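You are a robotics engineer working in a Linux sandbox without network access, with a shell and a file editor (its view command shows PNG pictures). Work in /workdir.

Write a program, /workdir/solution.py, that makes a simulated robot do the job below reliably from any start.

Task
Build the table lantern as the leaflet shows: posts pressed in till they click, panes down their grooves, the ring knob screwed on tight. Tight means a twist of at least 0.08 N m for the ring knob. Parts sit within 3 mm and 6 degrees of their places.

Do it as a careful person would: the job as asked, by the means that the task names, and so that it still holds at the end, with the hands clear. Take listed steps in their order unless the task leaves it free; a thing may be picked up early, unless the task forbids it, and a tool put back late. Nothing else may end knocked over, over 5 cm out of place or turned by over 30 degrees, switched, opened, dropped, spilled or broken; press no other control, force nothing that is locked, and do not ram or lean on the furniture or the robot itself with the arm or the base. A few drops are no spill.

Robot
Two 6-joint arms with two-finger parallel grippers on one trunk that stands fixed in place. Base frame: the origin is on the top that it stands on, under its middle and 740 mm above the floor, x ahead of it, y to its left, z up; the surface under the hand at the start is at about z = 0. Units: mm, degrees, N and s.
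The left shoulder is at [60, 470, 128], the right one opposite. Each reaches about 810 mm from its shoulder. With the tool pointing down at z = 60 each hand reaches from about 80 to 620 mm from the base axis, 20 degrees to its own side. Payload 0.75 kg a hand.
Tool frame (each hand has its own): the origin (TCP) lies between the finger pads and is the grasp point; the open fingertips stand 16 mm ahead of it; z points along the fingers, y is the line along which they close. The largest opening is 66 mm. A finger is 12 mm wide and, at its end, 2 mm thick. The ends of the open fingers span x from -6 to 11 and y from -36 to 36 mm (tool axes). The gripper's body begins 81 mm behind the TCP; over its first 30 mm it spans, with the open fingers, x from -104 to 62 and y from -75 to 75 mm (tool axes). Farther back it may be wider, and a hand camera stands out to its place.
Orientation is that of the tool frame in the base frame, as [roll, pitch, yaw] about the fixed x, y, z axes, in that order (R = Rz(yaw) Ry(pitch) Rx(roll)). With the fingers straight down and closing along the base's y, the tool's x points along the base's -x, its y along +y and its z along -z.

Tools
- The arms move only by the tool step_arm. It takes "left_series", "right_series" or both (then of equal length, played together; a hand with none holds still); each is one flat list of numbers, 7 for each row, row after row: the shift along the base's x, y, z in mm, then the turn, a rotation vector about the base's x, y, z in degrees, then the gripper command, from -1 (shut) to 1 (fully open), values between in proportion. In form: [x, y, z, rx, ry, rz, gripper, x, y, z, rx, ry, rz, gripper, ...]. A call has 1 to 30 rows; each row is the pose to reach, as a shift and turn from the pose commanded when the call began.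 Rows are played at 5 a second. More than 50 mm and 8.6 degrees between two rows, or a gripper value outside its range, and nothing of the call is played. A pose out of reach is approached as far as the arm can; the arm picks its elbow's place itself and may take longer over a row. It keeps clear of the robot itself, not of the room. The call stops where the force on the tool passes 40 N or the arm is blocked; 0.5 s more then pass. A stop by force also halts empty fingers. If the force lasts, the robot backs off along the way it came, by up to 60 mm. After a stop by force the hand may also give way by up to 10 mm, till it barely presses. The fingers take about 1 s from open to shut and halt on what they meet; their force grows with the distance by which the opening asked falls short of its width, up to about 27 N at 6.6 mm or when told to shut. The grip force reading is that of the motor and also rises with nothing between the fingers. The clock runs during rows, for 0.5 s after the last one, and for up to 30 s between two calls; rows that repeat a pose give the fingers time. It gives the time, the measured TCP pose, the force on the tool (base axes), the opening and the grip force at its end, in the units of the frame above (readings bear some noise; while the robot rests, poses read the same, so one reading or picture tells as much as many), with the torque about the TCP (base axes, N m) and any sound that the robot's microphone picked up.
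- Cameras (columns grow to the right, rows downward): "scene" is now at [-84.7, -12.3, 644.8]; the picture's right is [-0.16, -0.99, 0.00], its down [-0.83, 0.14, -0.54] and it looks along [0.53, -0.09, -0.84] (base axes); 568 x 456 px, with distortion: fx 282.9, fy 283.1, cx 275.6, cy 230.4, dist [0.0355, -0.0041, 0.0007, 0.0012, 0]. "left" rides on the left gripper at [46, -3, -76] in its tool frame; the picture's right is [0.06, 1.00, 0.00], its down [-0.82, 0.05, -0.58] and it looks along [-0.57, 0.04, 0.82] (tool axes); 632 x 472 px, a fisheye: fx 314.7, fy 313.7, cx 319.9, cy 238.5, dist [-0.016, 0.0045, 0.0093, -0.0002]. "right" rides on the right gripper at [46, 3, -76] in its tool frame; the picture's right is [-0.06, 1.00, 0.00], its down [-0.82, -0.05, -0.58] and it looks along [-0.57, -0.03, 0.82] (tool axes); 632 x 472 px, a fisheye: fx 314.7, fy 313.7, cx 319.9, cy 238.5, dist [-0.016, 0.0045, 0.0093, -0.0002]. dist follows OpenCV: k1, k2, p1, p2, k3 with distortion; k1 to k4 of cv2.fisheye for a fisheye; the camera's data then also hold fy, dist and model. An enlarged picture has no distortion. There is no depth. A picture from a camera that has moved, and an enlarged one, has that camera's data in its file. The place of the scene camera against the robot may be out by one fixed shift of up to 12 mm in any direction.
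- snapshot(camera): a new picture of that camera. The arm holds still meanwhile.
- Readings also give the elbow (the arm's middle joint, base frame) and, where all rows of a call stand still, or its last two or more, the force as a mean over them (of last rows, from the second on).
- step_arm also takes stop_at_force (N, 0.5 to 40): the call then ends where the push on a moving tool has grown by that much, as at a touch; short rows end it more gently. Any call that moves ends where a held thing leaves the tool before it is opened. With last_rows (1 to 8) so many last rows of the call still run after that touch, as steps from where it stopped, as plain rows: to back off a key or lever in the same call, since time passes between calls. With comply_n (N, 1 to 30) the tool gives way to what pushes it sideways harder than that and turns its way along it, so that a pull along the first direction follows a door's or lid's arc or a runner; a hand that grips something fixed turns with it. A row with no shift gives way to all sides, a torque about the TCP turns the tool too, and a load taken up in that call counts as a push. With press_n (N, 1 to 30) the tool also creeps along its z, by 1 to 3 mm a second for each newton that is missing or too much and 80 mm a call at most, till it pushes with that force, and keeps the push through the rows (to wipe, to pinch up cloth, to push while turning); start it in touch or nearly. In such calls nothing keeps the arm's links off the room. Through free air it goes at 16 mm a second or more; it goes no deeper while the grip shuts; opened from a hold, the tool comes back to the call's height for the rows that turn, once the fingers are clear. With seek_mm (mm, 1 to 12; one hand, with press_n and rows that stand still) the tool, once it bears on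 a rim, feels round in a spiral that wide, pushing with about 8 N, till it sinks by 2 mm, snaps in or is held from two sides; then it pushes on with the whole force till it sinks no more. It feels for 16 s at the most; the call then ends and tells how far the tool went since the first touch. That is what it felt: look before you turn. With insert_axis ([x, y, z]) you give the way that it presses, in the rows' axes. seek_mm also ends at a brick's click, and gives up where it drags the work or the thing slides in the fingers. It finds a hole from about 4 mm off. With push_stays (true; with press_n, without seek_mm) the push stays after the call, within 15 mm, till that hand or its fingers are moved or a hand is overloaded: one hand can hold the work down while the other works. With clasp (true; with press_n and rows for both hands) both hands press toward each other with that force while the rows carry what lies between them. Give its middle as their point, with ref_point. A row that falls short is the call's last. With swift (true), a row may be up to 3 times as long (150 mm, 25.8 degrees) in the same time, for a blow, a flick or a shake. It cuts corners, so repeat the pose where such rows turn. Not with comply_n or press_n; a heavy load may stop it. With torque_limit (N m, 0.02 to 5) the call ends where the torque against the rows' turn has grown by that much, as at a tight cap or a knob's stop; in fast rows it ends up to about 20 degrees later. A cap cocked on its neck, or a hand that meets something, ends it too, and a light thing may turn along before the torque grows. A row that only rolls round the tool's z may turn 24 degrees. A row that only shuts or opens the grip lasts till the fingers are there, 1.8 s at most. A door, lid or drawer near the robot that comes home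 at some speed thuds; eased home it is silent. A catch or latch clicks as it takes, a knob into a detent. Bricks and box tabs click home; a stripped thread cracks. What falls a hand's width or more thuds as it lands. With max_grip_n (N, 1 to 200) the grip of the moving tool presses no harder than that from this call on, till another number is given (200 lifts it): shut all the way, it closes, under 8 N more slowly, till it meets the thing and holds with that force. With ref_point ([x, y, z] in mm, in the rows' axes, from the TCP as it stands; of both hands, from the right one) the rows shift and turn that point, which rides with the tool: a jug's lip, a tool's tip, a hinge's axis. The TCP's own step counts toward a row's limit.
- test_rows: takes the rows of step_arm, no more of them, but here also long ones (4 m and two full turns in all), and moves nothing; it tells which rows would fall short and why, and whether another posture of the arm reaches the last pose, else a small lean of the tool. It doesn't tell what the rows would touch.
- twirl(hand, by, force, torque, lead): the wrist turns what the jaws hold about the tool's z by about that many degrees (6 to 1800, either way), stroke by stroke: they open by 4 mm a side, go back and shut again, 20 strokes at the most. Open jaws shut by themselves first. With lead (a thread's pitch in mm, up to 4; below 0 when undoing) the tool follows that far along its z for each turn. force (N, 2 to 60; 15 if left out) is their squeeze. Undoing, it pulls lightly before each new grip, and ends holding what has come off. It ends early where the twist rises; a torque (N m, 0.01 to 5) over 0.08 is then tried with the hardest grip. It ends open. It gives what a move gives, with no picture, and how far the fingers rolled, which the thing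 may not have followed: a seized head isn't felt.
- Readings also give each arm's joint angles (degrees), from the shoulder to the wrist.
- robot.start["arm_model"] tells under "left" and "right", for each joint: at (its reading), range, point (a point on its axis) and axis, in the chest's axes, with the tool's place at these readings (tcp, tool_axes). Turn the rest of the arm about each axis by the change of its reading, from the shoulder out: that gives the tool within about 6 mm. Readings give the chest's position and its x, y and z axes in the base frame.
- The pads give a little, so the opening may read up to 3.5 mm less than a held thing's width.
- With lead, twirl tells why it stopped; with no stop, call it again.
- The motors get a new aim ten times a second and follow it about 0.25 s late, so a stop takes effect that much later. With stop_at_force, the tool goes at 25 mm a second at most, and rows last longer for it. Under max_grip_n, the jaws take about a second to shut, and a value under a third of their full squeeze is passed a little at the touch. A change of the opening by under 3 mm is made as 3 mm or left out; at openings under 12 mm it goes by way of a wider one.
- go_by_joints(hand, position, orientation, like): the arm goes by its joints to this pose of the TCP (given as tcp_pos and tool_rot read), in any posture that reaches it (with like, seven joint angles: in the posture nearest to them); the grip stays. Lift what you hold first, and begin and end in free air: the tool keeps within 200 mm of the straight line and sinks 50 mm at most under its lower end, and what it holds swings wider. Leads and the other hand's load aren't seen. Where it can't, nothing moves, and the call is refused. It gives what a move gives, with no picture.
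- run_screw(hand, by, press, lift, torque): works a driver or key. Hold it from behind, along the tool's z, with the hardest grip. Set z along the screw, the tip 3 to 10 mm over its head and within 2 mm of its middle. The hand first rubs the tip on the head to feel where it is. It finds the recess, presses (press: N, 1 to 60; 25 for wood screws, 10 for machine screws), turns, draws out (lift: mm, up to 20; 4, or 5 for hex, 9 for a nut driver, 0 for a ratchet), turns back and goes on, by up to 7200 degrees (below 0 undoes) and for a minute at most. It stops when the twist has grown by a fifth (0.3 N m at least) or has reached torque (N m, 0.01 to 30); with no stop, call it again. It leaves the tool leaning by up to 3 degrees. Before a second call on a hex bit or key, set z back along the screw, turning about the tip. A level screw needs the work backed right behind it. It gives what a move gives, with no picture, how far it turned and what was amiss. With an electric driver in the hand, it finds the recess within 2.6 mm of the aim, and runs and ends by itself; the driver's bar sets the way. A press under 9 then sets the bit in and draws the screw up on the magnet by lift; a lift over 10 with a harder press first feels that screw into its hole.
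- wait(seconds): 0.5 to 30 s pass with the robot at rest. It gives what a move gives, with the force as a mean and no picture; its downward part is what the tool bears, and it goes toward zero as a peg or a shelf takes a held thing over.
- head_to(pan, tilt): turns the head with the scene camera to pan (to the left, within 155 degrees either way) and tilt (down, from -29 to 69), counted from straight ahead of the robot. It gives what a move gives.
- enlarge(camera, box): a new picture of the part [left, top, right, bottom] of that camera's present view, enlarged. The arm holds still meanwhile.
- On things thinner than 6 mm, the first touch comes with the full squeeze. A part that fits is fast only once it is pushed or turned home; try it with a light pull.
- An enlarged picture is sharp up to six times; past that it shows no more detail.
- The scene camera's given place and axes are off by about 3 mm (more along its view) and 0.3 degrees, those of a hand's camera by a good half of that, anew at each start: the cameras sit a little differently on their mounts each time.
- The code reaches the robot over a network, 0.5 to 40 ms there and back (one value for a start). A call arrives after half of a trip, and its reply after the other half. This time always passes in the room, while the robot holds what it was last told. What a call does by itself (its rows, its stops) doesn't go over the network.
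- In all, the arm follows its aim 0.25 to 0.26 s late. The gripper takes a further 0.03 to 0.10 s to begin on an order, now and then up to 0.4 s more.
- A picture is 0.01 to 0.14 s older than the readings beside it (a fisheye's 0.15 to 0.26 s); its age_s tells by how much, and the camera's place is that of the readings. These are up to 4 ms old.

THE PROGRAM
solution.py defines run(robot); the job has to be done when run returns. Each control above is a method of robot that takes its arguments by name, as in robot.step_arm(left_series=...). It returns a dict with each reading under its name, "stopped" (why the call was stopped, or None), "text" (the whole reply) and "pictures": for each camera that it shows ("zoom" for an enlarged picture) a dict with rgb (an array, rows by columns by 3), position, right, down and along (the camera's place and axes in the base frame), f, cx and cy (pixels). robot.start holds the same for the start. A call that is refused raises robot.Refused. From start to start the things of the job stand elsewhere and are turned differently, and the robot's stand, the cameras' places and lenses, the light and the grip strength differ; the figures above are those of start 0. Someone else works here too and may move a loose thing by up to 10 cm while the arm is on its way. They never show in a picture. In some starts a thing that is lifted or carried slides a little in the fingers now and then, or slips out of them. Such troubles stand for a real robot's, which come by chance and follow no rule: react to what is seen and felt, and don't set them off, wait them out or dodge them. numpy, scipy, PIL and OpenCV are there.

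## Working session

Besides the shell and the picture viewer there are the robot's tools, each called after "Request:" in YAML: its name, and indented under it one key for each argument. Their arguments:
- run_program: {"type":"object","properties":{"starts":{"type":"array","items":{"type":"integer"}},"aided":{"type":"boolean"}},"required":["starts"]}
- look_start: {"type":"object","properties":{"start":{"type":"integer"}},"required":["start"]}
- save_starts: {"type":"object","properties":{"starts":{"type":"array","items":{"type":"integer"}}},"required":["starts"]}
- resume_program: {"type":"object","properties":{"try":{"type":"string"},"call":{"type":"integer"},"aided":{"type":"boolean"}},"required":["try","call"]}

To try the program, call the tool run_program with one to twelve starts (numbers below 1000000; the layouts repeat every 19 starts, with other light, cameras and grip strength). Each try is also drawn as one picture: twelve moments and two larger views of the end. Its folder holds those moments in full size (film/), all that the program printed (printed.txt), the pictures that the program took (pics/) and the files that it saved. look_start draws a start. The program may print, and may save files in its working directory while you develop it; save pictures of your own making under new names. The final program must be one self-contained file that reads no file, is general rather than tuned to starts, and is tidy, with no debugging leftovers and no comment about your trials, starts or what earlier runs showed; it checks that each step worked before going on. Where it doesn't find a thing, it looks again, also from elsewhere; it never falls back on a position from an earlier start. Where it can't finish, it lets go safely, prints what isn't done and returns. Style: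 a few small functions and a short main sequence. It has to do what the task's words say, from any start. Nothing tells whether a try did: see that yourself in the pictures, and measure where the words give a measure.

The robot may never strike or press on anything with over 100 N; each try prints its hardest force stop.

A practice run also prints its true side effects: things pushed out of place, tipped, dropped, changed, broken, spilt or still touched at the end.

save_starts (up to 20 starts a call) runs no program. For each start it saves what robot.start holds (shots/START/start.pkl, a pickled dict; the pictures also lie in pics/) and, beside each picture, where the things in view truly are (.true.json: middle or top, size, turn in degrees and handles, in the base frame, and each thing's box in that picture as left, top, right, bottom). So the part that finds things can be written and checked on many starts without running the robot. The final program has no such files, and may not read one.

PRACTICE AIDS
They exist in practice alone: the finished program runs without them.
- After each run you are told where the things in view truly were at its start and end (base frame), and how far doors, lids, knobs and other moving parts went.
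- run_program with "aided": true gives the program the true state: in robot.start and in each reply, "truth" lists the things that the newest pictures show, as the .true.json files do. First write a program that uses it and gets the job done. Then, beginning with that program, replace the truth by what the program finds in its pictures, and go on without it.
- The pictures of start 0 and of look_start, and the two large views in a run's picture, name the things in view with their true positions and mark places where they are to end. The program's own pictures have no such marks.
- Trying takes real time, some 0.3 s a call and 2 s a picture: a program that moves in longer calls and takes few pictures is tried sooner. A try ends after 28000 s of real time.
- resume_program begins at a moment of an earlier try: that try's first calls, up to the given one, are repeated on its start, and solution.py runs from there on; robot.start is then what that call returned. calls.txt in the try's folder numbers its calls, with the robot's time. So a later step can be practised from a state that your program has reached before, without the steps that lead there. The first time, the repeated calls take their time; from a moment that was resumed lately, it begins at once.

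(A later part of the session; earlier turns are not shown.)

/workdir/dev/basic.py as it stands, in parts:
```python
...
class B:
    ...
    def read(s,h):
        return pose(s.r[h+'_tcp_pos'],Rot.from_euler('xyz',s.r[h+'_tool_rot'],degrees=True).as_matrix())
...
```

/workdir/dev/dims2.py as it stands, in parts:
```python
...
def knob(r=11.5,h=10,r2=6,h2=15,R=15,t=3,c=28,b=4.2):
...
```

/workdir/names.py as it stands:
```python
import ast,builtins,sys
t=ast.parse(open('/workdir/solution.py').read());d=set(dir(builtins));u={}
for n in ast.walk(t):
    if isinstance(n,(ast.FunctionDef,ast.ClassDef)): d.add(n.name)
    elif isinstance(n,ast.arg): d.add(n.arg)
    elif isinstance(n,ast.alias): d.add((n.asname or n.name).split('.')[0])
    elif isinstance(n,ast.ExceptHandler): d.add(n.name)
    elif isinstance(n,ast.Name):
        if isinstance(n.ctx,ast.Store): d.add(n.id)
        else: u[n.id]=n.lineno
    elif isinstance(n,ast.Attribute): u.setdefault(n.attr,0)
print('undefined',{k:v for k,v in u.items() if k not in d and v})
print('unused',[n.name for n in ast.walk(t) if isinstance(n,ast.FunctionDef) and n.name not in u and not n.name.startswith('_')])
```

```bash
cd /workdir && cat src/h_parts.py
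```

```text
# ---------------------------------------------------------------- how each part is taken and put in

PAD = 3.6, 0, 11    # the middle of the pads in the tool frame


def holds(point, yaws, tilts, pad=PAD):
    """Tool poses on a part that have the pads at this point of it."""
    return np.array([shift(*point) @ turn(z=yaw) @ turn(y=180 + tilt) @ shift(*np.negative(pad))
                     for yaw in yaws for tilt in tilts])


def either(first, last, step=5):
    return [side * angle for side in (1, -1) for angle in range(first, last + 1, step)]


def turns(yaws, T=np.eye(4)):
    return np.array([turn(z=yaw) @ T for yaw in yaws])


class Grip:
    """A way to hold a part: its width there, the fingers' opening and way before and after, and the tool's poses."""

    def __init__(self, width, opening, depth, *poses):
        self.width, self.opening, self.depth, self.holds = width, opening, depth, np.vstack(poses)
        self.balls = np.vstack([hand_balls(opening), hand_balls(width)])


@dataclasses.dataclass(eq=False)
class Kind:
    name: str
    shape: Shape
    rests: list         # the poses in which it may rest on the table
    grips: tuple = ()   # it is put in with the last of them
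    turns: tuple = (0,)  # the turns about its z that leave it the same
    clear: float = 0.0  # its height over its place when it first meets what takes it,
    entry: float = 0.0  # and when it has to be lined up best
    foot: float = 0.0   # the height of its leading end in its own frame
    likeness: float = 0.63  # the share of its edges that a search of the whole table must find


TILTS = range(-60, 61, 5)
SQUARELY = turns(range(0, 90, 6))
KNOB_LYING = shift(0, 5.8, 8) @ turn(x=105.5) @ shift(z=-23)    # with the middle of its ring over the origin
LEAFLET = Kind('leaflet', leaflet_shape(), turns(range(-112, -67, 2)))
POST_BOARD = Kind('post board', board_shape((100, 35), 21, 4.8), turns(range(-180, 0, 5)))
PANE_BOARD = Kind('pane board', board_shape((100, 60), 25, (2.25, 46.6)), turns(range(-180, 0, 5)))
BASE = Kind('base', base_shape(), SQUARELY, [Grip(48, 66, 30, holds((0, 0, 31), range(0, 360, 15), range(-30, 31, 10)))])
CANDLE = Kind('candle', candle_shape(), [np.eye(4), *turns(range(0, 180, 10), shift(-35, 0, 20) @ turn(y=90))],
              [Grip(40, 60, 45, holds((0, 0, 20), range(0, 360, 30), either(70, 130, 15))),
               Grip(40, 56, 45, holds((0, 0, 52), range(0, 360, 30), range(-60, 61, 10)))], range(0, 360, 30), 10, 10)
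POST = Kind('post', post_shape(), turns(range(0, 360, 6), shift(-55, 0, 8) @ turn(y=90)),
            [Grip(16, 32, 45, holds((0, 0, 45), QUARTERS, either(30, 130, 10)),
                  *(holds((0, 0, z), QUARTERS, either(50, 130, 20)) for z in (15, 100))),
             Grip(16, 36, 65, holds((0, 0, 80), QUARTERS, TILTS))], QUARTERS, 13.5, 13.5, -14)
PANE = Kind('pane', pane_shape(), turns(range(0, 180, 4), shift(0, 57, 1.5) @ turn(x=90)),
            [Grip(3, 24, 50, *(turn(z=yaw) @ holds((32, 0, 80), (0,), range(0, 70, 5)) @ turn(z=roll)
                               for yaw in (0, 180) for roll in (0, 180)),
                  *(shift(z=57) @ turn(y=edge) @ holds((x, 0, 31 if edge % 180 else 42), (0, 180), range(-40, 41, 20))
                    for edge in QUARTERS for x in (-25, 0, 25) if edge)),
             Grip(3, 24, 50, holds((0, 0, 84), (0, 180), range(-25, 26, 5)), holds((0, 0, 101), (0, 180), either(30, 40)),
                  *(turn(z=yaw) @ holds((15, 0, 101), (0,), range(20, 50, 5)) @ turn(z=roll)
                    for yaw in (0, 180) for roll in (0, 180)))], (0, 180), 125, 114)
FRAME = Kind('top frame', frame_shape(), SQUARELY,
             [Grip(21, 42, 30, *(turn(z=a) @ holds((0, 50.5, 7.5), (0, 180), TILTS) for a in QUARTERS))], QUARTERS, 9, 9)
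ROOF = Kind('roof', roof_shape(), SQUARELY,
            [Grip(2.5, 22, 30, *(turn(z=a) @ holds((0, 37.7, 2), (0, 180), range(135, 226, 15)) for a in QUARTERS)),
             Grip(34, 56, 40, holds((0, 0, 55), QUARTERS, TILTS))], QUARTERS, 8, 8)
KNOB = Kind('ring knob', knob_shape(), [*turns(range(0, 360, 15), KNOB_LYING), *turns(range(0, 180, 15))],
            [Grip(32, 48, 40, *(inv(KNOB_LYING) @ holds((0, 0, 6.4), np.arange(-36, 37, 12) + yaw, range(-56, 57, 8), (3.6, 0, 12.7))
                                for yaw in (90, 270))),
             Grip(24, 42, 40, holds((0, 0, 5), 180 + np.array(either(66, 114, 8)), either(100, 150, 10), (3.6, 0, 9))),
             Grip(6, 30, 15, holds((0, 0, 27.8), (0, 180), (0,), (0, 0, 4.5)))], range(0, 360, 20), 9, 9, likeness=0.5)


NOWHERE = shift(z=5000)


class Part(Thing):
    """A thing of the job. Till it is found it counts as being far above the table."""

    def __init__(self, belief, kind, parent=None, local=NOWHERE, cov=spread(1, 1)):
        super().__init__(belief, kind.name, kind.shape, parent, local, cov)
        self.kind, self.hold = kind, None
        self.haunts = []    # the slots and seats, as pairs of a thing and a pose on it, into which it may have dropped
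        self.fell = None    # where it was last before it fell, if it has
        self.started = False    # whether it is on its thread
        self.missed = []    # the holds by which it could not be taken from where it is

    @property
    def lost(self):
        return self.pose[2, 3] > 1000

    @property
    def squarely(self):
        """Whether it stands or lies on the table as it would if somebody had put it there."""
        return self.parent is None and self.fell is None

    def leave(self, parent, local, cov):
        """Notes that it is out of the fingers, and where."""
        self.hold = None
        self.put(parent, local, cov)

    def lose(self):
        self.fell = self.fell if self.lost else apply(self.pose, self.shape.middle)
        self.leave(None, NOWHERE, spread(1, 1))

    def rests(self):
        """The poses in which it may rest on the table; with things on it, it has turned by little."""
        if len(self.family()) > 1 and not self.lost:
            return turns(yaw_of(self.pose) + np.arange(-44, 45, 4))
        return self.kind.rests

    def misses(self, hand, poses):
        """How often the hand has failed to take it from about the direction of each of these holds."""
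        return sum(poses[:, :3, 2] @ hold.pose[:3, 2] > 0.93 for hold in self.missed if hold.hand is hand)

    def in_fingers(self, mm, degrees):
        """The covariance of the held part's twist for these errors in the tool frame, at the pads."""
        A = carry(inv(self.local) @ shift(*PAD))
        return A @ spread(mm, degrees) @ A.T

    def slack(self):
        if isinstance(self.parent, Hand):
            return self.in_fingers([5, 0.1, 5], [0.1, 6, 0.1])
        if self.squarely:
            return turned(self.pose, spread([12, 12, 0.1], [0.1, 0.1, 8]))
        return turned(self.pose, spread(2.5, 2.5) if self.parent else spread(6, 6), self.shape.middle)


# ---------------------------------------------------------------- choosing hands and holds

Hold = collections.namedtuple('Hold', 'hand grip pose')
Way = collections.namedtuple('Way', 'cost part holds')


def effort(hand, poses, wary=0.0):
    """How awkward these tool poses are, summed over the first axis; infinite where one is out of reach.
    Being wary counts against coming near the joints' limits."""
    q = hand.angles(poses)
    spare = hand.spare(q)
    cost = 4 / (spare.clip(0) + 2) + 3 * (1 + poses[..., 2, 2]) + ((60 - q[..., 2]).clip(0) / 40) ** 2
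    cost += (q[..., 3] / 100) ** 2 + (q[..., 5] / 300) ** 2 + wary * (6 - spare).clip(0)
    return np.where(spare > 1 + wary, cost, np.inf).sum(0)


def crowding(room, least):
    return np.where(room > least, 8 / (np.maximum(room, least) - least + 3), np.inf)


def strain(hand, grip, poses, ignore, extra=0.0):
    """The effort of these tool poses, and more where the hand comes near other things."""
    cost = effort(hand, poses) + extra
    easiest = np.argsort(cost)[:min(250, np.isfinite(cost).sum())]
    room = np.zeros(len(cost))
    room[easiest] = clearance(hand, hand.angles(poses[:, easiest]), grip.balls, ignore).min(0)
    return cost + crowding(room, 0.5)


def taking(grip, at):
    """The tool's poses before, at and after the grip."""
    return np.array([at @ shift(z=-grip.depth - 15), at, shift(z=40) @ at])


def leaving(kind, at):
    """The tool's poses before, at and after a part is put in."""
    return np.array([shift(z=kind.clear + 5) @ at, at, at @ shift(z=-kind.grips[-1].depth)])


@functools.cache
def passing(kind):
    """The cost of passing a part from each of its holds to each other one."""
    fingers = np.vstack([apply(grip.holds, grip.balls[:, :3]) for grip in kind.grips]).astype(np.float32)
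    radii, room = kind.grips[0].balls[:, 3], []
    for grip in kind.grips:
        shape = hand_shape(grip.width, grip.opening - grip.width)
        for T in inv(grip.holds).astype(np.float32):
            room.append((shape.gaps(fingers.reshape(-1, 3) @ T[:3, :3].T + T[:3, 3]).reshape(-1, len(radii)) - radii).min(1))
    return 6 + 2 * crowding(np.minimum(room, np.transpose(room)), 2)


def ways_to_hold(hands, part, gone=()):
    """For each hand and each hold with which the part can be put in, the easiest way to get it so."""
    options = [(grip, pose) for grip in part.kind.grips for pose in grip.holds]
    count, found = len(part.kind.grips[-1].holds), {hand: [] for hand in hands}
    for hand in hands:
        if part.hold:
            costs = np.where([hand is part.hold.hand and (pose == part.hold.pose).all() for _, pose in options], 0, np.inf)
        else:
            costs = np.concatenate([strain(hand, grip, taking(grip, part.pose @ grip.holds), [part, *gone],
                                           3 * part.misses(hand, grip.holds)) for grip in part.kind.grips])
        chains = [[Hold(hand, *option)] for option in options]
        for _ in range(3):
            found[hand].append([Way(cost, part, chain) for cost, chain in zip(costs, chains)][-count:])
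            hand, costs = hand.other, costs[:, None] + passing(part.kind)
            chains = [chains[i] + [Hold(hand, *option)] for i, option in zip(costs.argmin(0), options)]
            costs = costs.min(0)
    return [min(ways, key=lambda way: way.cost) for hand in hands for ways in zip(*found[hand])]


def choose(hands, parts, place):
    """The easiest way to bring one of these like parts to a place, and the place, turned as suits that way."""
    kind, best = parts[0].kind, (np.inf, None, None)
    ways = [min(ways, key=lambda way: way.cost) for ways in zip(*(ways_to_hold(hands, part) for part in parts))]
    for hand in hands:
        options = [(w, place @ T) for w in ways if w.holds[-1].hand is hand and w.cost < np.inf for T in turns(kind.turns)]
        if options:
            poses = leaving(kind, np.array([T @ w.holds[-1].pose for w, T in options]))
            costs = strain(hand, kind.grips[-1], poses, parts, [w.cost for w, _ in options])
            if costs.min() < best[0]:
                best = costs.min(), *options[costs.argmin()]
    if best[0] == np.inf:
        raise Trouble(f'no hand can bring the {kind.name} to its place')
    return best[1:]


def way_room(part, goals):
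    """For a part that slides on the table to each of these poses: the room round it there, and whether the way is clear."""
    boxes = boxes_of((t.shape, t.pose) for t in part.belief.things() if t not in part.family())[1:]
    rim = apply(part.pose, box_points(part.shape))
    rim = rim[np.argsort(rim[:, 2])]
    rim = rim[np.unique(rim[:, :2].round(), axis=0, return_index=True)[1]].clip([-np.inf, -np.inf, 10]) - part.pose[:3, 3]
    yaws = Rotation.from_matrix(goals[:, :3, :3] @ part.pose[:3, :3].T).as_rotvec(degrees=True)[:, 2]
    rooms = [box_gaps(apply(spins(2, share * yaws), rim) + (part.pose + share * (goals - part.pose))[:, None, :3, 3], boxes).min(1)
             for share in np.linspace(0, 1, 13)]
    return rooms[-1], np.min(rooms, 0) > np.minimum(6, rooms[0] - 1)


def choose_site(hands, base, steps):
    """The pose on the table, with a clear way to it, at which the lantern is easiest to build."""
    here = shift(*base.pose[:2, 3]) @ turn(z=yaw_of(base.pose))
    sites = np.array([here] + [shift(x, y) @ turn(z=yaw_of(here) + a) for x in range(140, 400, 10)
                               for y in range(-120, 150, 10) for a in range(-45, 45, 10)])
    room, passable = way_room(base, sites)
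    room[0], passable[0] = max(room[0], 11), True
    fine = passable & (room > 10)
    sites, cost = sites[fine], 40 / room[fine] + 4 * np.flatnonzero(fine).astype(bool)
    all_parts = list(dict.fromkeys(part for parts, _ in steps for part in parts))
    cost += (160 - norm(sites[:, :3, 3] - apply(all_parts[-1].pose, KNOB.shape.middle), axis=1)).clip(0) / 8     # room to take the knob
    ways = {part: ways_to_hold(hands, part, [base, *(p for p in all_parts[:i] if p.kind is not part.kind)])
            for i, part in enumerate(all_parts)}
    for part in all_parts:
        if min(way.cost for way in ways[part]) == np.inf:   # it will be shoved into reach
            ways[part] = [way._replace(cost=0.0) for way in ways[part]]
    for (parts, place), kept in zip(reversed(steps), np.geomspace(1500, 60, len(steps)).astype(int)):
        kind, least = parts[0].kind, np.full((len(parts), len(sites)), np.inf)
        for alike in zip(*(ways[part] for part in parts)):
            getting, (hand, _, hold) = np.array([[way.cost] for way in alike]), alike[0].holds[-1]
            if (getting < np.minimum(least, 40)).any():
                at = sites[:, None] @ place @ turns(kind.turns[:4]) @ hold
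                least = np.minimum(least, getting + effort(hand, leaving(kind, at), 1.5).min(1))
        cost = cost + np.where(least.min(0) < np.inf, least.clip(max=40).mean(0), np.inf)
        order = np.argsort(cost)[:kept]
        sites, cost = sites[order], cost[order]
        DBG.append((kind.name, least[:, order[0]], np.isfinite(cost).sum(), sites[0, :2, 3]))
    if not np.isfinite(cost).any():
        raise Trouble('there is no place for the lantern that the hands reach')
    return sites[0]
```

```bash
cd /workdir && sed -n 1,300p src/j_job.py
```

```text
# ---------------------------------------------------------------- finding the things

TABLE = np.array([*itertools.product(range(-40, 601, 80), range(-560, 561, 80), (0, 100)), (700, -300, 280), (700, 300, 280)])


class Bench:
    """The robot and the things on its table."""

    def __init__(self, robot):
        belief = Belief()
        Thing(belief, 'robot', robot_shape())
        self.scene = Camera(belief, robot, 'scene', None, camera_pose(robot.start['pictures']['scene']), spread(7, 0.3))
        self.hands = self.left, self.right = [Hand(belief, robot, side) for side in ('left', 'right')]
        self.left.other, self.right.other = self.right, self.left
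        self.parts = [Part(belief, kind) for kind in (LEAFLET, BASE, POST_BOARD, PANE_BOARD, ROOF, FRAME, CANDLE, KNOB)]
        _, self.base, self.post_board, self.pane_board, self.roof, self.frame, self.candle, self.knob = self.parts
        self.posts = [Part(belief, POST, self.post_board, shift(x, 0, 21), spread([0.4, 0.4, 0.2], 1)) for x in SLOTS]
        self.panes = [Part(belief, PANE, self.pane_board, shift(x, 0, 25) @ turn(y=-1.75) @ turn(z=90) @ shift(z=-18),
                           spread([0.7, 0.5, 0.3], [1.5, 0.2, 0.4])) for x in SLOTS]
        self.everything = self.parts + self.posts + self.panes


def park(*hands):
    for hand in hands:
        rest = np.array([5 * hand.linkage.signs[0], -35, 75, 0, 110, 0])
        if np.abs(hand.q - rest).max() > 5:
            travel(hand, rest)


def peer(hand, point, yaws=range(0, 360, 15), distance=280, past=()):
    """Takes the hand's camera to the easiest place from which it sees the point along one of these yaws,
    if it can, past these boxes."""
    for farther in (0, 70, 140):
        poses = holds(point, yaws, range(-40, 11, 10), apply(hand.camera.local, [0, 0, distance + farther]))
        cost = effort(hand, poses[None])
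        cost[cost < np.inf] += 25 * crowding(clearance(hand, hand.angles(poses[cost < np.inf]), hand_balls(66)), 35)
        cost += (40 - box_gaps(np.linspace(point, (poses @ hand.camera.local)[:, :3, 3], 12)[2:], past).min(0)).clip(0) / 6
        if cost.min() < np.inf:
            hand.opening = 66
            return travel(hand, hand.angles(poses[cost.argmin()]))
    raise Trouble(f'the {hand.name} hand has no place to look from')


def views(bench, spot=None, first=0):
    """The scene camera and the cameras of the empty hands in turn, each with its view of the table."""
    for hand in np.roll([None, *nearest_first(bench.hands, 0 if spot is None else spot)], -first):
        with contextlib.suppress(Trouble):
            park(*bench.hands)
            if hand and not hand.load:
                peer(hand, hand.linkage.shoulder * [4, 0.4, 0] if spot is None else spot * [1, 1, 0], distance=480)
                yield hand.camera, hand.camera.view(TABLE, 500)
        if not hand:
            yield bench.scene, bench.scene.view(TABLE, 850)


def upended(part):
    """The turn that swaps a part's ends."""
    return shift(*2 * part.shape.middle) @ turn(y=180)


def nearest_first(hands, point):
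    return sorted(hands, key=lambda hand: norm(hand.linkage.shoulder - point))


def inspect(hands, part):
    """Tells by close looks whether a fallen part is where it is thought to be, and which way round a post is."""
    middle = apply(part.pose, part.shape.middle)
    for hand in nearest_first(hands, middle):
        with contextlib.suppress(Trouble):
            park(hand.other)
            peer(hand, middle, distance=230, past=boxes_of(hand.camera.others(part)))
            view, others = hand.camera.view_of(part), hand.camera.others(part)
            if part.parent is None:
                view.leave_out(others)
            if hand.camera.see(view, part, FOUND if part.parent else part.kind.likeness - 0.04):
                if part.kind is POST and part.parent is None:
                    ends = [fit(view, part.shape, part.pose @ T, spread([0.5, 0.5, 4], 0.5), others) for T in (np.eye(4), upended(part))]
                    DBG.append(('ends', ends[0].score, ends[1].score))
                    if ends[1].score > ends[0].score:
                        part.put(None, ends[1].pose, spread(1.5, 1))
                return True
    return False


def retrieve(bench, part):
    """Finds a part that has fallen: in a slot or seat beneath where it was last, or wherever it has come to rest."""
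    part.lose()
    haunts = [(parent, local, spread(1, 1)) for parent, local in part.haunts
              if parent and norm(apply(parent.pose @ local, part.shape.middle)[:2] - part.fell[:2]) < 45]
    lying = ((None, *guess) for camera, view in views(bench, part.fell) for guess in camera.guesses(view, part))
    for guess in itertools.chain(haunts, lying):
        part.put(*guess)
        if inspect(bench.hands, part):
            if part.kind is PANE and part.pose[2, 2] < 0:
                part.put(None, part.pose @ upended(part), spread(2, 1))
            return
        part.put(None, NOWHERE, spread(1, 1))


def find(bench, first=0):
    """Looks for all that stands loose or is being worked on: where it should be, then all over the table."""
    parts = [part for part in bench.everything if (part.parent is None or part.haunts) and not part.hold]
    for camera, view in views(bench, None, first):
        parts = [part for part in parts if not (part.fell is None and camera.see(view, part) or part.squarely and camera.discover(view, part))]
        if not any(part.squarely for part in parts):
            break
    for part in parts:
        if part.haunts and (part.lost or not inspect(bench.hands, part)):
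            retrieve(bench, part)
    park(*bench.hands)


def require(parts):
    for part in parts:
        if part.lost:
            raise Trouble(f'cannot find the {part.name}')


def survey(bench):
    """Finds everything, and learns how each arm errs from looks at things that the scene camera has seen."""
    for hand in bench.hands:
        hand.find_aim()
        hand.swing([hand.q - 15 * SHOULDER])
        park(hand)
        hand.camera.look(hand)
    find(bench)
    require(bench.parts)
    for hand, thing in ((bench.right, bench.roof), (bench.left, bench.post_board)):
        for target in (thing, bench.base):
            with contextlib.suppress(Trouble):
                peer(hand, target.pose[:3, 3], distance=330)
                hand.camera.look(target)
        park(hand)


def confirm(bench, hands, *things):
    """Looks at the things with the hands' cameras and, if none of them finds one, with the scene camera."""
    for thing, found in zip(things, np.any([hand.camera.look(*things) for hand in hands], 0)):
        if not found and not bench.scene.look(thing)[0]:
            raise Trouble(f'the {thing.name} is not where it was expected')


def find_wick(bench, candle):
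    """Tells the ends of a lying candle apart by the pale wick."""
    hand, flip = bench.left if candle.pose[1, 3] > 0 else bench.right, upended(candle)
    peer(hand, apply(candle.pose, [0, 0, 35]), yaw_of(candle.pose @ turn(y=-90)) + np.array([0, 180, *either(15, 165, 150)]), 240)
    if (inv(candle.pose) @ hand.camera.pose)[2, 3] < 35:
        candle.put(None, candle.pose @ flip, candle.slack() / 4 + spread(0.2, 0.2))
    confirm(bench, [hand], candle)
    spots = apply(candle.pose, [[x, y, 72] for x, y in itertools.product(np.linspace(-5, 5, 21), repeat=2)])
    view = hand.camera.view(apply(candle.pose, circle(25, 70)))
    u, v = np.clip(view.project(spots), 0, view.size - 1).astype(int).T
    paleness = cv2.blur(view.rgb, (3, 3))[v, u, 2] / (cv2.blur(view.rgb, (3, 3))[v, u, 0] + 1.0)
    DBG.append(np.percentile(paleness, [50, 97]))
    if np.percentile(paleness, 97) < 1.2 * np.median(paleness):
        candle.put(None, candle.pose @ flip, candle.slack() / 16 + spread(0.2, 0.2))


# ---------------------------------------------------------------- taking and passing

def grips(hand, grip):
    """Whether the fingers stand as far apart as they do in this grip."""
    return max(grip.width - 5, 0.5) < hand.gap < grip.width + 3


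def check_hold(part):
    if not grips(part.hold.hand, part.hold.grip):
        raise Trouble(f'the {part.name} is not in the fingers')


def close_on(part, hold):
    """Shuts the fingers, which centre the part between them."""
    hand, grip, pose = hold
    hand.grip(0)
    if not grips(hand, grip):
        raise Trouble(f'the fingers have missed the {part.name}')
    part.attach(hand)
    part.hold = hold
    part.doubt(part.in_fingers([0.3, 5, 0.3], [5, 0.3, 5]))
    hand.belief.learn(hand, part, inv(pose), inv(part.in_fingers([100, 0.3, 100], [0.3, 100, 0.4])))


def grab(part, hold, seen):
    """Closes the hand on the part, guided by looks at the things in seen."""
    hand, grip, pose = hold
    hand.opening = grip.opening
    travel(hand, hand.reach(part.pose @ pose @ shift(z=-grip.depth - 15)))
    if not hand.camera.look(*seen)[0] and seen[0].shape is not PANE.shape:
        raise Trouble(f'the {seen[0].name} is not where it was expected')
    hand.line(part.pose @ pose @ shift(z=-grip.depth), 20)
    hand.line(part.pose @ pose, 10)
    hand.camera.look(*seen)
    hand.settle(part.pose @ pose, PAD, 1.5)
    close_on(part, hold)


def back_off(hand):
    """Takes the hand clear of other things: up with a load, else backward."""
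    for _ in range(8):
        if clearance(hand, hand.q) < 8:
            hand.line(shift(z=20) @ hand.pose if hand.load else hand.pose @ shift(z=-20), 7)


def pick(part, hold):
    """Grips the part and lifts it clear of where it stood."""
    part.haunts.append((part.parent, part.local))
    part.missed.append(hold)
    if part.kind is PANE and part.parent is None and not inspect([hold.hand], part):
        raise Trouble('the pane is not where it was expected')
    grab(part, hold, [part.parent, part] if part.parent else [part])
    part.started, part.missed = False, []
    hold.hand.line(shift(z=40) @ hold.hand.pose, 6, hold=2)
    back_off(hold.hand)
    check_hold(part)


def hand_over(part, hold):
    """Passes the part to the other hand in the air."""
    (giver, given, _), (taker, grip, pose), random = part.hold, hold, np.random.default_rng(0)
    park(taker)
    meetings = poses_of(shift(300, 0, 240), np.c_[random.uniform(-130, 130, (8000, 3)),
                                                  Rotation.random(8000, 0).as_rotvec(degrees=True)])
    giving = np.array([meetings @ inv(part.local) @ shift(z=z) for z in (0, -60)])
    getting = np.array([meetings @ pose @ shift(z=z) for z in (0, -grip.depth - 15)])
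    cost = effort(giver, giving) + effort(taker, getting)
    cost += meetings[:, 2, 2] < (0.8 if part.kind is PANE else -1)
    best = np.argsort(cost)[:min(60, np.isfinite(cost).sum())]
    room = np.minimum(clearance(giver, giver.angles(giving[:, best])),
                      clearance(taker, taker.angles(getting[:, best]), grip.balls, [part])).min(0)
    if not (room > 30).any():
        raise Trouble(f'the hands cannot meet to pass the {part.name}')
    travel(giver, giver.angles(giving[0, best[np.argmin(cost[best] + 10 * crowding(room, 30))]]))
    check_hold(part)
    part.doubt(part.in_fingers(0.5, 2))
    giver.camera.look(part)
    grab(part, hold, [giver] if part.kind is PANE else [part])
    giver.grip(given.opening)
    giver.line(giver.pose @ shift(z=-60), 12)
    park(giver)


TIP = 3.65, 0, 15.7     # the end of the shut fingers in the tool frame
SHUT = Grip(0, 0, 50, np.eye(4)[None])


def shove(hands, part):
    """Sets the shut fingertips on a lying part that no hand can take, and drags it to where it has more room."""
    point = apply(part.pose, part.shape.middle) + [0, 0, part.kind.grips[0].width / 2 - 4]
    if part.kind is KNOB:
        point = apply(part.pose, [0, 0, 29]) - [0, 0, 3]
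    moves = poses_of(np.eye(4), np.c_[[*itertools.product(range(-120, 121, 12), repeat=2)], np.zeros((441, 4))])
    room, passable = way_room(part, moves @ part.pose)
    taken = np.array([(moves @ part.pose)[:, None] @ np.vstack([grip.holds[::3] for grip in part.kind.grips])])
    ease = np.min([np.sort(effort(hand, taken))[:, :10].clip(max=8).mean(1) for hand in hands], 0)
    length = norm(moves[:, :3, 3], axis=1)
    cost = np.where(passable & (length > 20), 8 * crowding(room.clip(max=60), 0) + ease + length / 200, np.inf)
    moves, cost = moves[np.argsort(cost)[:40]], np.sort(cost)[:40]
    presses = holds(point, yaw_of(part.pose @ turn(y=-90)) + np.array(either(45, 135, 15)), range(-40, 41, 10), TIP)
    presses = np.vstack([presses @ shift(*TIP) @ turn(x=lean) @ shift(*np.negative(TIP)) for lean in (0, -15, 15, -30, 30)])
    flanks = apply(inv(part.pose) @ presses, SHUT.balls[SHUT.balls[:, 2] < -5, :3])
    presses = presses[box_gaps(flanks, part.shape.boxes).min(1) > 3]
    starts, ends = np.broadcast_arrays(presses, moves[:, None] @ presses)
    poses = np.array([shift(z=50) @ starts, starts, ends, shift(z=50) @ ends]).reshape(4, -1, 4, 4)
    costs = np.array([strain(hand, SHUT, shift(z=3) @ poses, [part], np.repeat(cost, len(presses))) for hand in hands])
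    if costs.min() == np.inf:
        raise Trouble(f'no hand can get at the {part.name}')
    h, i = np.unravel_index(costs.argmin(), costs.shape)
    hand, press, move = hands[h], inv(part.pose) @ poses[1, i], moves[i // len(presses)]
    park(hand.other)
    hand.opening = 0
    travel(hand, hand.angles(poses[0, i]))
    hand.camera.look(part)
    hand.settle(shift(z=20) @ part.pose @ press, TIP, 1.5)
    free = hand.force[2]
    for z in range(11, -3, -2):
        touch = shift(z=z) @ part.pose @ press
        hand.line(touch, 3, free=False)
        DBG.append(('touch', z, hand.force, (hand.pose - touch)[:3, 3]))
        if hand.force[2] > free + 5:
            break
    hand.line(move @ touch, 6, free=False)
    hand.line(shift(z=50) @ hand.pose)
    part.put(None, move @ part.pose, turned(part.pose, spread([6, 6, 3], [5, 5, 12]), part.shape.middle))
    part.fell = apply(part.pose, part.shape.middle)
    part.haunts.append((None, part.local))


def move_base(bench):
    """Drags the base, bearing half its weight, till it stands where the hands reach all its places."""
    base, grip = bench.base, BASE.grips[0]
    for _ in range(4):
        site = choose_site(bench.hands, base, places(bench))
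        if norm(twist_of(inv(base.pose) @ site)) < 2:
            return
        ends = np.array([base.pose @ grip.holds @ shift(z=-grip.depth - 15), base.pose @ grip.holds, site @ grip.holds])
        along = np.abs(ends[1, :, :3, 1] @ (site - base.pose)[:3, 3])
        cost = np.array([strain(hand, grip, ends, [base], -along / 30) for hand in bench.hands])
        if cost.min() == np.inf:
```

```bash
cd /workdir && sed -n 301,560p src/j_job.py
```

```text
            raise Trouble('no hand can move the base')
        h, i = np.unravel_index(cost.argmin(), cost.shape)
        hand = bench.hands[h]
        grab(base, Hold(hand, grip, grip.holds[i]), [base])
        try:
            lift = hand.lean(-6, PAD)
            hand.bias = hand.bias + lift
            hand.play([hand.aim + lift] * 2)
            hand.line(site @ inv(base.local), 5, free=False, hold=3)
            hand.bias = hand.bias - lift
            hand.play([hand.aim - lift] * 2)
        finally:
            hand.grip(grip.opening)
            base.leave(None, shift(*base.pose[:2, 3]) @ turn(z=yaw_of(base.pose)), spread([5, 5, 0.2], [0.1, 0.1, 10]))
        hand.line(hand.pose @ shift(z=-grip.depth - 15))
        confirm(bench, [hand], base)
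        park(hand)
        bench.scene.look(base)


# ---------------------------------------------------------------- putting in

NUDGES = (0, 0), (0, 0), (0, 2), (0, -2), (2, 0), (-2, 0)    # mm beside its place at which a part is tried


def offset(part, seat, place):
    """The part's twist from its place on the seat."""
    return twist_of(inv(seat.pose @ place) @ part.pose)


def lowering(hand, part, mm):
    """The turn of the shoulder that lowers the part by so much."""
    return SHOULDER * np.degrees(mm / norm((part.pose[:3, 3] - hand.linkage.shoulder)[:2]))


def line_up(hand, part, seat, place, height):
    """Holds the part this high over what takes it, so that the shoulder alone will lower it to its entry."""
    kind = part.kind
    q = hand.reach(seat.pose @ place @ shift(z=kind.entry) @ inv(part.local))
    hand.settle(hand.pose_at(q - lowering(hand, part, kind.clear - kind.entry + height)), apply(part.local, [0, 0, kind.foot]))


def enter(hand, part, seat, place):
    """Lowers the part through its entry, at first by the shoulder alone, so that the other joints stay
    where they stick; tells whether it went in."""
    drop = offset(part, seat, place)[2] - part.kind.entry + 4
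    arc = np.linspace(hand.q, hand.q + lowering(hand, part, drop), int(drop / 2) + 1)[1:]
    end = seat.pose @ place @ shift(z=part.kind.entry - 10) @ inv(part.local)
    onward = [] if part.kind is KNOB else hand.straight(hand.pose_at(arc[-1]), end, 3)
    hand.follow([*arc, arc[-1], *onward], free=False)
    return offset(part, seat, place)[2] < part.kind.entry - (1 if part.kind is KNOB else 4.5)


def put_in(bench, hand, part, seat, place):
    """Brings the held part over its place, watched by the other hand's camera too, and slides it home."""
    kind, above = part.kind, seat.pose @ place @ shift(z=part.kind.clear)
    travel(hand, hand.reach(above @ inv(part.local)) - 3 * SHOULDER)
    check_hold(part)
    yaws = yaw_of(above) + np.array(either(45, 135, 15)) if kind is PANE else range(0, 360, 15)
    with contextlib.suppress(Trouble):
        peer(hand.other, apply(above, [0, 0, 10]), yaws)
    for nudge in NUDGES:
        aim = place @ shift(*nudge)
        part.doubt(part.in_fingers([1.5, 0.1, 1.5], [0.2, 1.5, 0.2]))
        confirm(bench, [hand, hand.other], seat, part)
        line_up(hand, part, seat, aim, 5)
        for camera in (hand.camera, hand.other.camera):
            camera.look(seat, part)
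        line_up(hand, part, seat, aim, 4)
        hand.heard = ''
        if enter(hand, part, seat, aim):
            break
        hand.line(seat.pose @ place @ shift(z=kind.clear + 7) @ inv(part.local), 5)
        check_hold(part)
    else:
        raise Trouble(f'the {part.name} does not enter')
    for z in [z for z in (80, 40, -2) if z < kind.entry and kind is not KNOB]:
        hand.line(seat.pose @ aim @ shift(z=z) @ inv(part.local), 4, free=False)
        if offset(part, seat, place)[2] > z + 7:
            raise Trouble(f'the {part.name} sticks')


def press_home(hand, post):
    """Bears down on the post, harder each time, till it clicks."""
    for newtons in (10, 14, 18, 22, 26):
        if 'snap' not in hand.heard and 'click' not in hand.heard:
            aim, lean = hand.aim, hand.lean(newtons, post.local[:3, 3])
            hand.play([aim + share * lean for share in (0.3, 0.6, 0.8, 0.9, 1, 1, 1, 1, 0.6, 0.3, 0)])
    if 'snap' not in hand.heard and 'click' not in hand.heard:
        raise Trouble('a post does not click')


def regrip(hand, knob, roof, place):
    """Lets go of the ring, rolls back by half a turn and pinches it again."""
    hold, before = knob.hold, yaw_of(inv(roof.pose) @ knob.pose)
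    hand.grip(46)
    height = np.clip(offset(knob, roof, place)[2] - 0.5, 0, 6.4)
    knob.leave(roof, place @ shift(z=height) @ turn(z=before + 180), spread([0.3, 0.3, 1], [0.5, 0.5, 3]))
    hand.spin(-180)
    hand.camera.look(roof, knob)
    for _ in range(3):
        hand.settle(knob.pose @ hold.pose, (0, 0, 0), 1.2)
        hand.relax()
        if abs(offset(hand, knob, hold.pose)[2]) < 2.5:
            break
    close_on(knob, hold)
    hand.relax(hand.lean(2, PAD))


def screw_on(hand, knob, roof, place):
    """Turns the knob down its stud till it is tight."""
    hand.relax(hand.lean(2, PAD))
    for step in range(200):
        if hand.joints.reading[5] > 150:
            regrip(hand, knob, roof, place)
        hand.spin(20)
        knob.started = True
        DBG.append(('screw', 20 * step + 20, hand.gap, hand.reply[hand.name + '_ft_torque'], hand.reply[hand.name + '_force'], offset(knob, roof, place)[:5]))
        if abs(hand.torque[2]) > 0.3:
            return
    raise Trouble('the knob does not get tight')


def let_go(hand, part, seat, place):
    """Opens and withdraws."""
    grip = part.hold.grip
    hand.relax()
    hand.grip(grip.opening)
    part.leave(seat, place, spread([1, 1, 2], [1, 1, 15]) if part.kind is KNOB else spread(1, 1))
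    hand.line(hand.pose @ shift(z=-grip.depth), 12, hold=2)


def install(bench, parts, seat, place):
    """Puts one of these like parts in its place, going on with one that is begun, and strikes it from the list."""
    require(parts)
    park(*bench.hands)
    if parts[0].kind is CANDLE and parts[0].pose[2, 2] < 0.5 and not parts[0].hold:
        find_wick(bench, parts[0])
    begun = [part for part in parts if part.haunts]
    try:
        (_, part, chain), place = choose(bench.hands, begun or parts, seat.pose @ place)
    except Trouble:
        part = (begun or parts)[0]
        if part.kind in (CANDLE, POST, KNOB) and part.parent is None and abs(part.pose[2, 2]) < 0.7:
            shove(bench.hands, part)
        raise
    hand, place = chain[-1].hand, inv(seat.pose) @ place
    if part.started and part.parent is seat:
        grab(part, chain[-1], [seat, part])
    else:
        if not part.hold:
            pick(part, chain[0])
        for hold in chain[1:]:
            hand_over(part, hold)
        if part.kind is KNOB:
            place = place @ turn(z=hand.reach(seat.pose @ place @ inv(part.local))[5] + 160)
        part.haunts.append((seat, place))
        put_in(bench, hand, part, seat, place)
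    if part.kind is POST:
        press_home(hand, part)
    if part.kind is KNOB:
        screw_on(hand, part, seat, shift(z=66))
        place = place @ turn(z=yaw_of(inv(seat.pose @ place) @ part.pose))
    let_go(hand, part, seat, place)
    confirm(bench, [hand, hand.other], seat, part)
    miss = offset(part, seat, place)
    DBG.append(('sits', miss))
    if part.kind is not POST and (norm(miss[:3]) > (3 if part.kind is PANE else 2.5) or np.degrees(np.arccos(pose_of(miss)[2, 2])) > 4):
        raise Trouble(f'the {part.name} does not sit in its place')
    part.haunts = []
    parts.remove(part)


# ---------------------------------------------------------------- when something goes wrong

def free_hands(bench):
    """Takes both arms away from what they may touch; what is no longer in the fingers counts as lost."""
    for hand in bench.hands:
        if hand.load:
            hand.grip(0)
        if hand.load and not grips(hand, hand.load.hold.grip):
            hand.load.lose()
        elif hand.load and hand.load.started:
            hand.load.leave(bench.roof, inv(bench.roof.pose) @ hand.load.pose, spread(1, 3))
    for hand in sorted(bench.hands, key=lambda hand: bool(hand.load)):
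        with contextlib.suppress(Trouble):
            if not hand.load and hand.opening == 0:
                hand.grip(min(66, hand.gap + 20))
            back_off(hand)
            park(hand)


def persist(bench, step, *arguments):
    """Does a step; after a trouble it finds out where everything is now, and tries again."""
    for attempt in range(7):
        try:
            if attempt:
                free_hands(bench)
                find(bench, max(0, attempt - 2) % 3)
            return step(bench, *arguments)
        except (Trouble, np.linalg.LinAlgError) as trouble:
            print('Trouble:', trouble)
    raise Trouble('giving up')


def set_down(hand):
    """Puts a held part back in its board or, failing that, on a free spot of the table."""
    part = hand.load
    spots = [parent.pose @ local for parent, local in part.haunts[:1] if parent and parent.kind in (POST_BOARD, PANE_BOARD)]
    spots += [shift(x, y) @ rest for x in range(150, 500, 60) for y in range(-400, 401, 80) for rest in part.kind.rests[::2]]
    for spot in spots:
        q = hand.angles(np.array([shift(z=z) @ spot @ inv(part.local) for z in (25, 0)]))
        if hand.spare(q).min() > 1 and clearance(hand, q[0]) > 5 and clearance(hand, q[1], part.hold.grip.balls, [part]) > 0:
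            travel(hand, q[0])
            hand.settle(hand.pose_at(q[0]), part.local[:3, 3])
            hand.line(spot @ inv(part.local), 4, free=False)
            return let_go(hand, part, None, spot)
    raise Trouble(f'there is no place to set the {part.name} down')


# ---------------------------------------------------------------- the job

def places(bench):
    """The leaflet's steps: the like parts of which one is taken, and its place on the base; far corners first."""
    corners = sorted(square(50, 24), key=lambda p: -norm(apply(bench.base.pose, p) - bench.left.linkage.shoulder))
    return ([([bench.candle], shift(z=24))] + [(bench.posts, shift(*corner)) for corner in corners]
            + [(bench.panes, turn(z=yaw) @ shift(0, 50, 24)) for yaw in QUARTERS]
            + [([bench.frame], shift(z=139.3)), ([bench.roof], shift(z=143.3)), ([bench.knob], shift(z=209.3))])


def build(bench, steps):
    for parts, place in steps[:]:
        seat, place = (bench.roof, shift(z=66)) if parts[0] is bench.knob else (bench.base, place)
        persist(bench, install, parts, seat, place)
        steps.pop(0)


def run(robot):
    bench = Bench(robot)
    steps = places(bench)
    try:
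        persist(bench, survey)
        persist(bench, move_base)
        steps = places(bench)
        build(bench, steps)
    except Trouble:
        print('Not done:', ', '.join(parts[0].name for parts, _ in steps))
        free_hands(bench)
        for hand in bench.hands:
            with contextlib.suppress(Trouble):
                if hand.load:
                    set_down(hand)
    free_hands(bench)
```

```bash
cd /workdir && grep -n "DBG" src/*.py | cut -c1-90 && cat > build.py <<'E'
import sys,glob
s=''.join(open(f).read() for f in sorted(glob.glob('/workdir/src/*.py'),key=lambda f:f.replace('b2_','b_z')))
if len(sys.argv)==1: s=''.join(l for l in s.splitlines(True) if 'DBG.append' not in l)
for f in sys.argv[1:]: s+='\n\n'+open(f).read()
open('/workdir/solution.py','w').write(s)
print(len(s.splitlines()),'lines')
import runpy;runpy.run_path('/workdir/solution.py')
E
python3 - <<'E'
s=open('/workdir/src/a_geo.py').read()
if not s.startswith('"""'):
    s='''"""Builds the table lantern: candle, four posts, four panes, top frame, roof and ring knob.

The parts are found by fitting their edges to the cameras' pictures. One Kalman filter holds the poses of
all things together with the errors of the arms and cameras, so each look also calibrates the arm that took it.
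Each step is checked; after a trouble the hands withdraw, everything is looked for again and the step is repeated.
"""
'''+s
    open('/workdir/src/a_geo.py','w').write(s)
E
python3 build.py && python3 names.py; grep -c DBG solution.py; grep -n "#" solution.py | cut -c1-170; python3 -m pyflakes solution.py 2>&1 | head
```

```text
src/h_parts.py:256:        DBG.append((kind.name, least[:, order[0]], np.isfinite(cost).su
src/j_job.py:80:                    DBG.append(('ends', ends[0].score, ends[1].score))
src/j_job.py:156:    DBG.append(np.percentile(paleness, [50, 97]))
src/j_job.py:280:        DBG.append(('touch', z, hand.force, (hand.pose - touch)[:3, 3]))
src/j_job.py:418:        DBG.append(('screw', 20 * step + 20, hand.gap, hand.reply[hand.na
src/j_job.py:467:    DBG.append(('sits', miss))
1841 lines
undefined {}
unused ['run']
0
28:# ---------------------------------------------------------------- poses (4 x 4, mm and degrees)
83:# ---------------------------------------------------------------- shapes of the parts
256:# ---------------------------------------------------------------- fitting shapes to pictures
457:# ---------------------------------------------------------------- kinematics
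522:# ---------------------------------------------------------------- what is known of all poses
664:FOUND = 0.5     # the share of a thing's edges that a picture must show
749:# ---------------------------------------------------------------- moving an arm
751:PLAY = np.array([0.35, 0.17, 0.43, 0.08, 0.08, 0.26])   # degrees by which each moving joint trails its aim,
752:DRAG = np.array([0, 0.38, 0, 0, 0, 0])                  # more of that for each unit of load,
753:SAG = np.array([0, 0.82, 0.53, 0.5, 0.5, 0])            # and degrees by which it gives way to that load
754:SWAY = spread(1.2, 0.3)                                 # the tool's error beyond the joints' errors
755:PER_DEGREE = np.array([8, 9, 6, 3, 3.5, 1.5])           # mm that the hand travels for a degree of each joint
756:STIFFNESS = np.array([3.8, 3.8, 3.2, 1.7, 1.7, 1.7])    # N m for each degree that a joint is short of its aim
934:# ---------------------------------------------------------------- keeping clear
1038:# ---------------------------------------------------------------- how each part is taken and put in
1040:PAD = 3.6, 0, 11    # the middle of the pads in the tool frame
1069:    rests: list         # the poses in which it may rest on the table
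1070:    grips: tuple = ()   # it is put in with the last of them
1071:    turns: tuple = (0,)  # the turns about its z that leave it the same
1072:    clear: float = 0.0  # its height over its place when it first meets what takes it,
1073:    entry: float = 0.0  # and when it has to be lined up best
1074:    foot: float = 0.0   # the height of its leading end in its own frame
1075:    likeness: float = 0.63  # the share of its edges that a search of the whole table must find
1080:KNOB_LYING = shift(0, 5.8, 8) @ turn(x=105.5) @ shift(z=-23)    # with the middle of its ring over the origin
1121:        self.haunts = []    # the slots and seats, as pairs of a thing and a pose on it, into which it may have dropped
1122:        self.fell = None    # where it was last before it fell, if it has
1123:        self.started = False    # whether it is on its thread
1124:        self.missed = []    # the holds by which it could not be taken from where it is
1167:# ---------------------------------------------------------------- choosing hands and holds
1275:    cost += (160 - norm(sites[:, :3, 3] - apply(all_parts[-1].pose, KNOB.shape.middle), axis=1)).clip(0) / 8     # room to take the knob
1279:        if min(way.cost for way in ways[part]) == np.inf:   # it will be shoved into reach
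1296:# ---------------------------------------------------------------- finding the things
1452:# ---------------------------------------------------------------- taking and passing
1535:TIP = 3.65, 0, 15.7     # the end of the shut fingers in the tool frame
1611:# ---------------------------------------------------------------- putting in
1613:NUDGES = (0, 0), (0, 0), (0, 2), (0, -2), (2, 0), (-2, 0)    # mm beside its place at which a part is tried
1762:# ---------------------------------------------------------------- when something goes wrong
1809:# ---------------------------------------------------------------- the job
python3.13: No module named pyflakes
```

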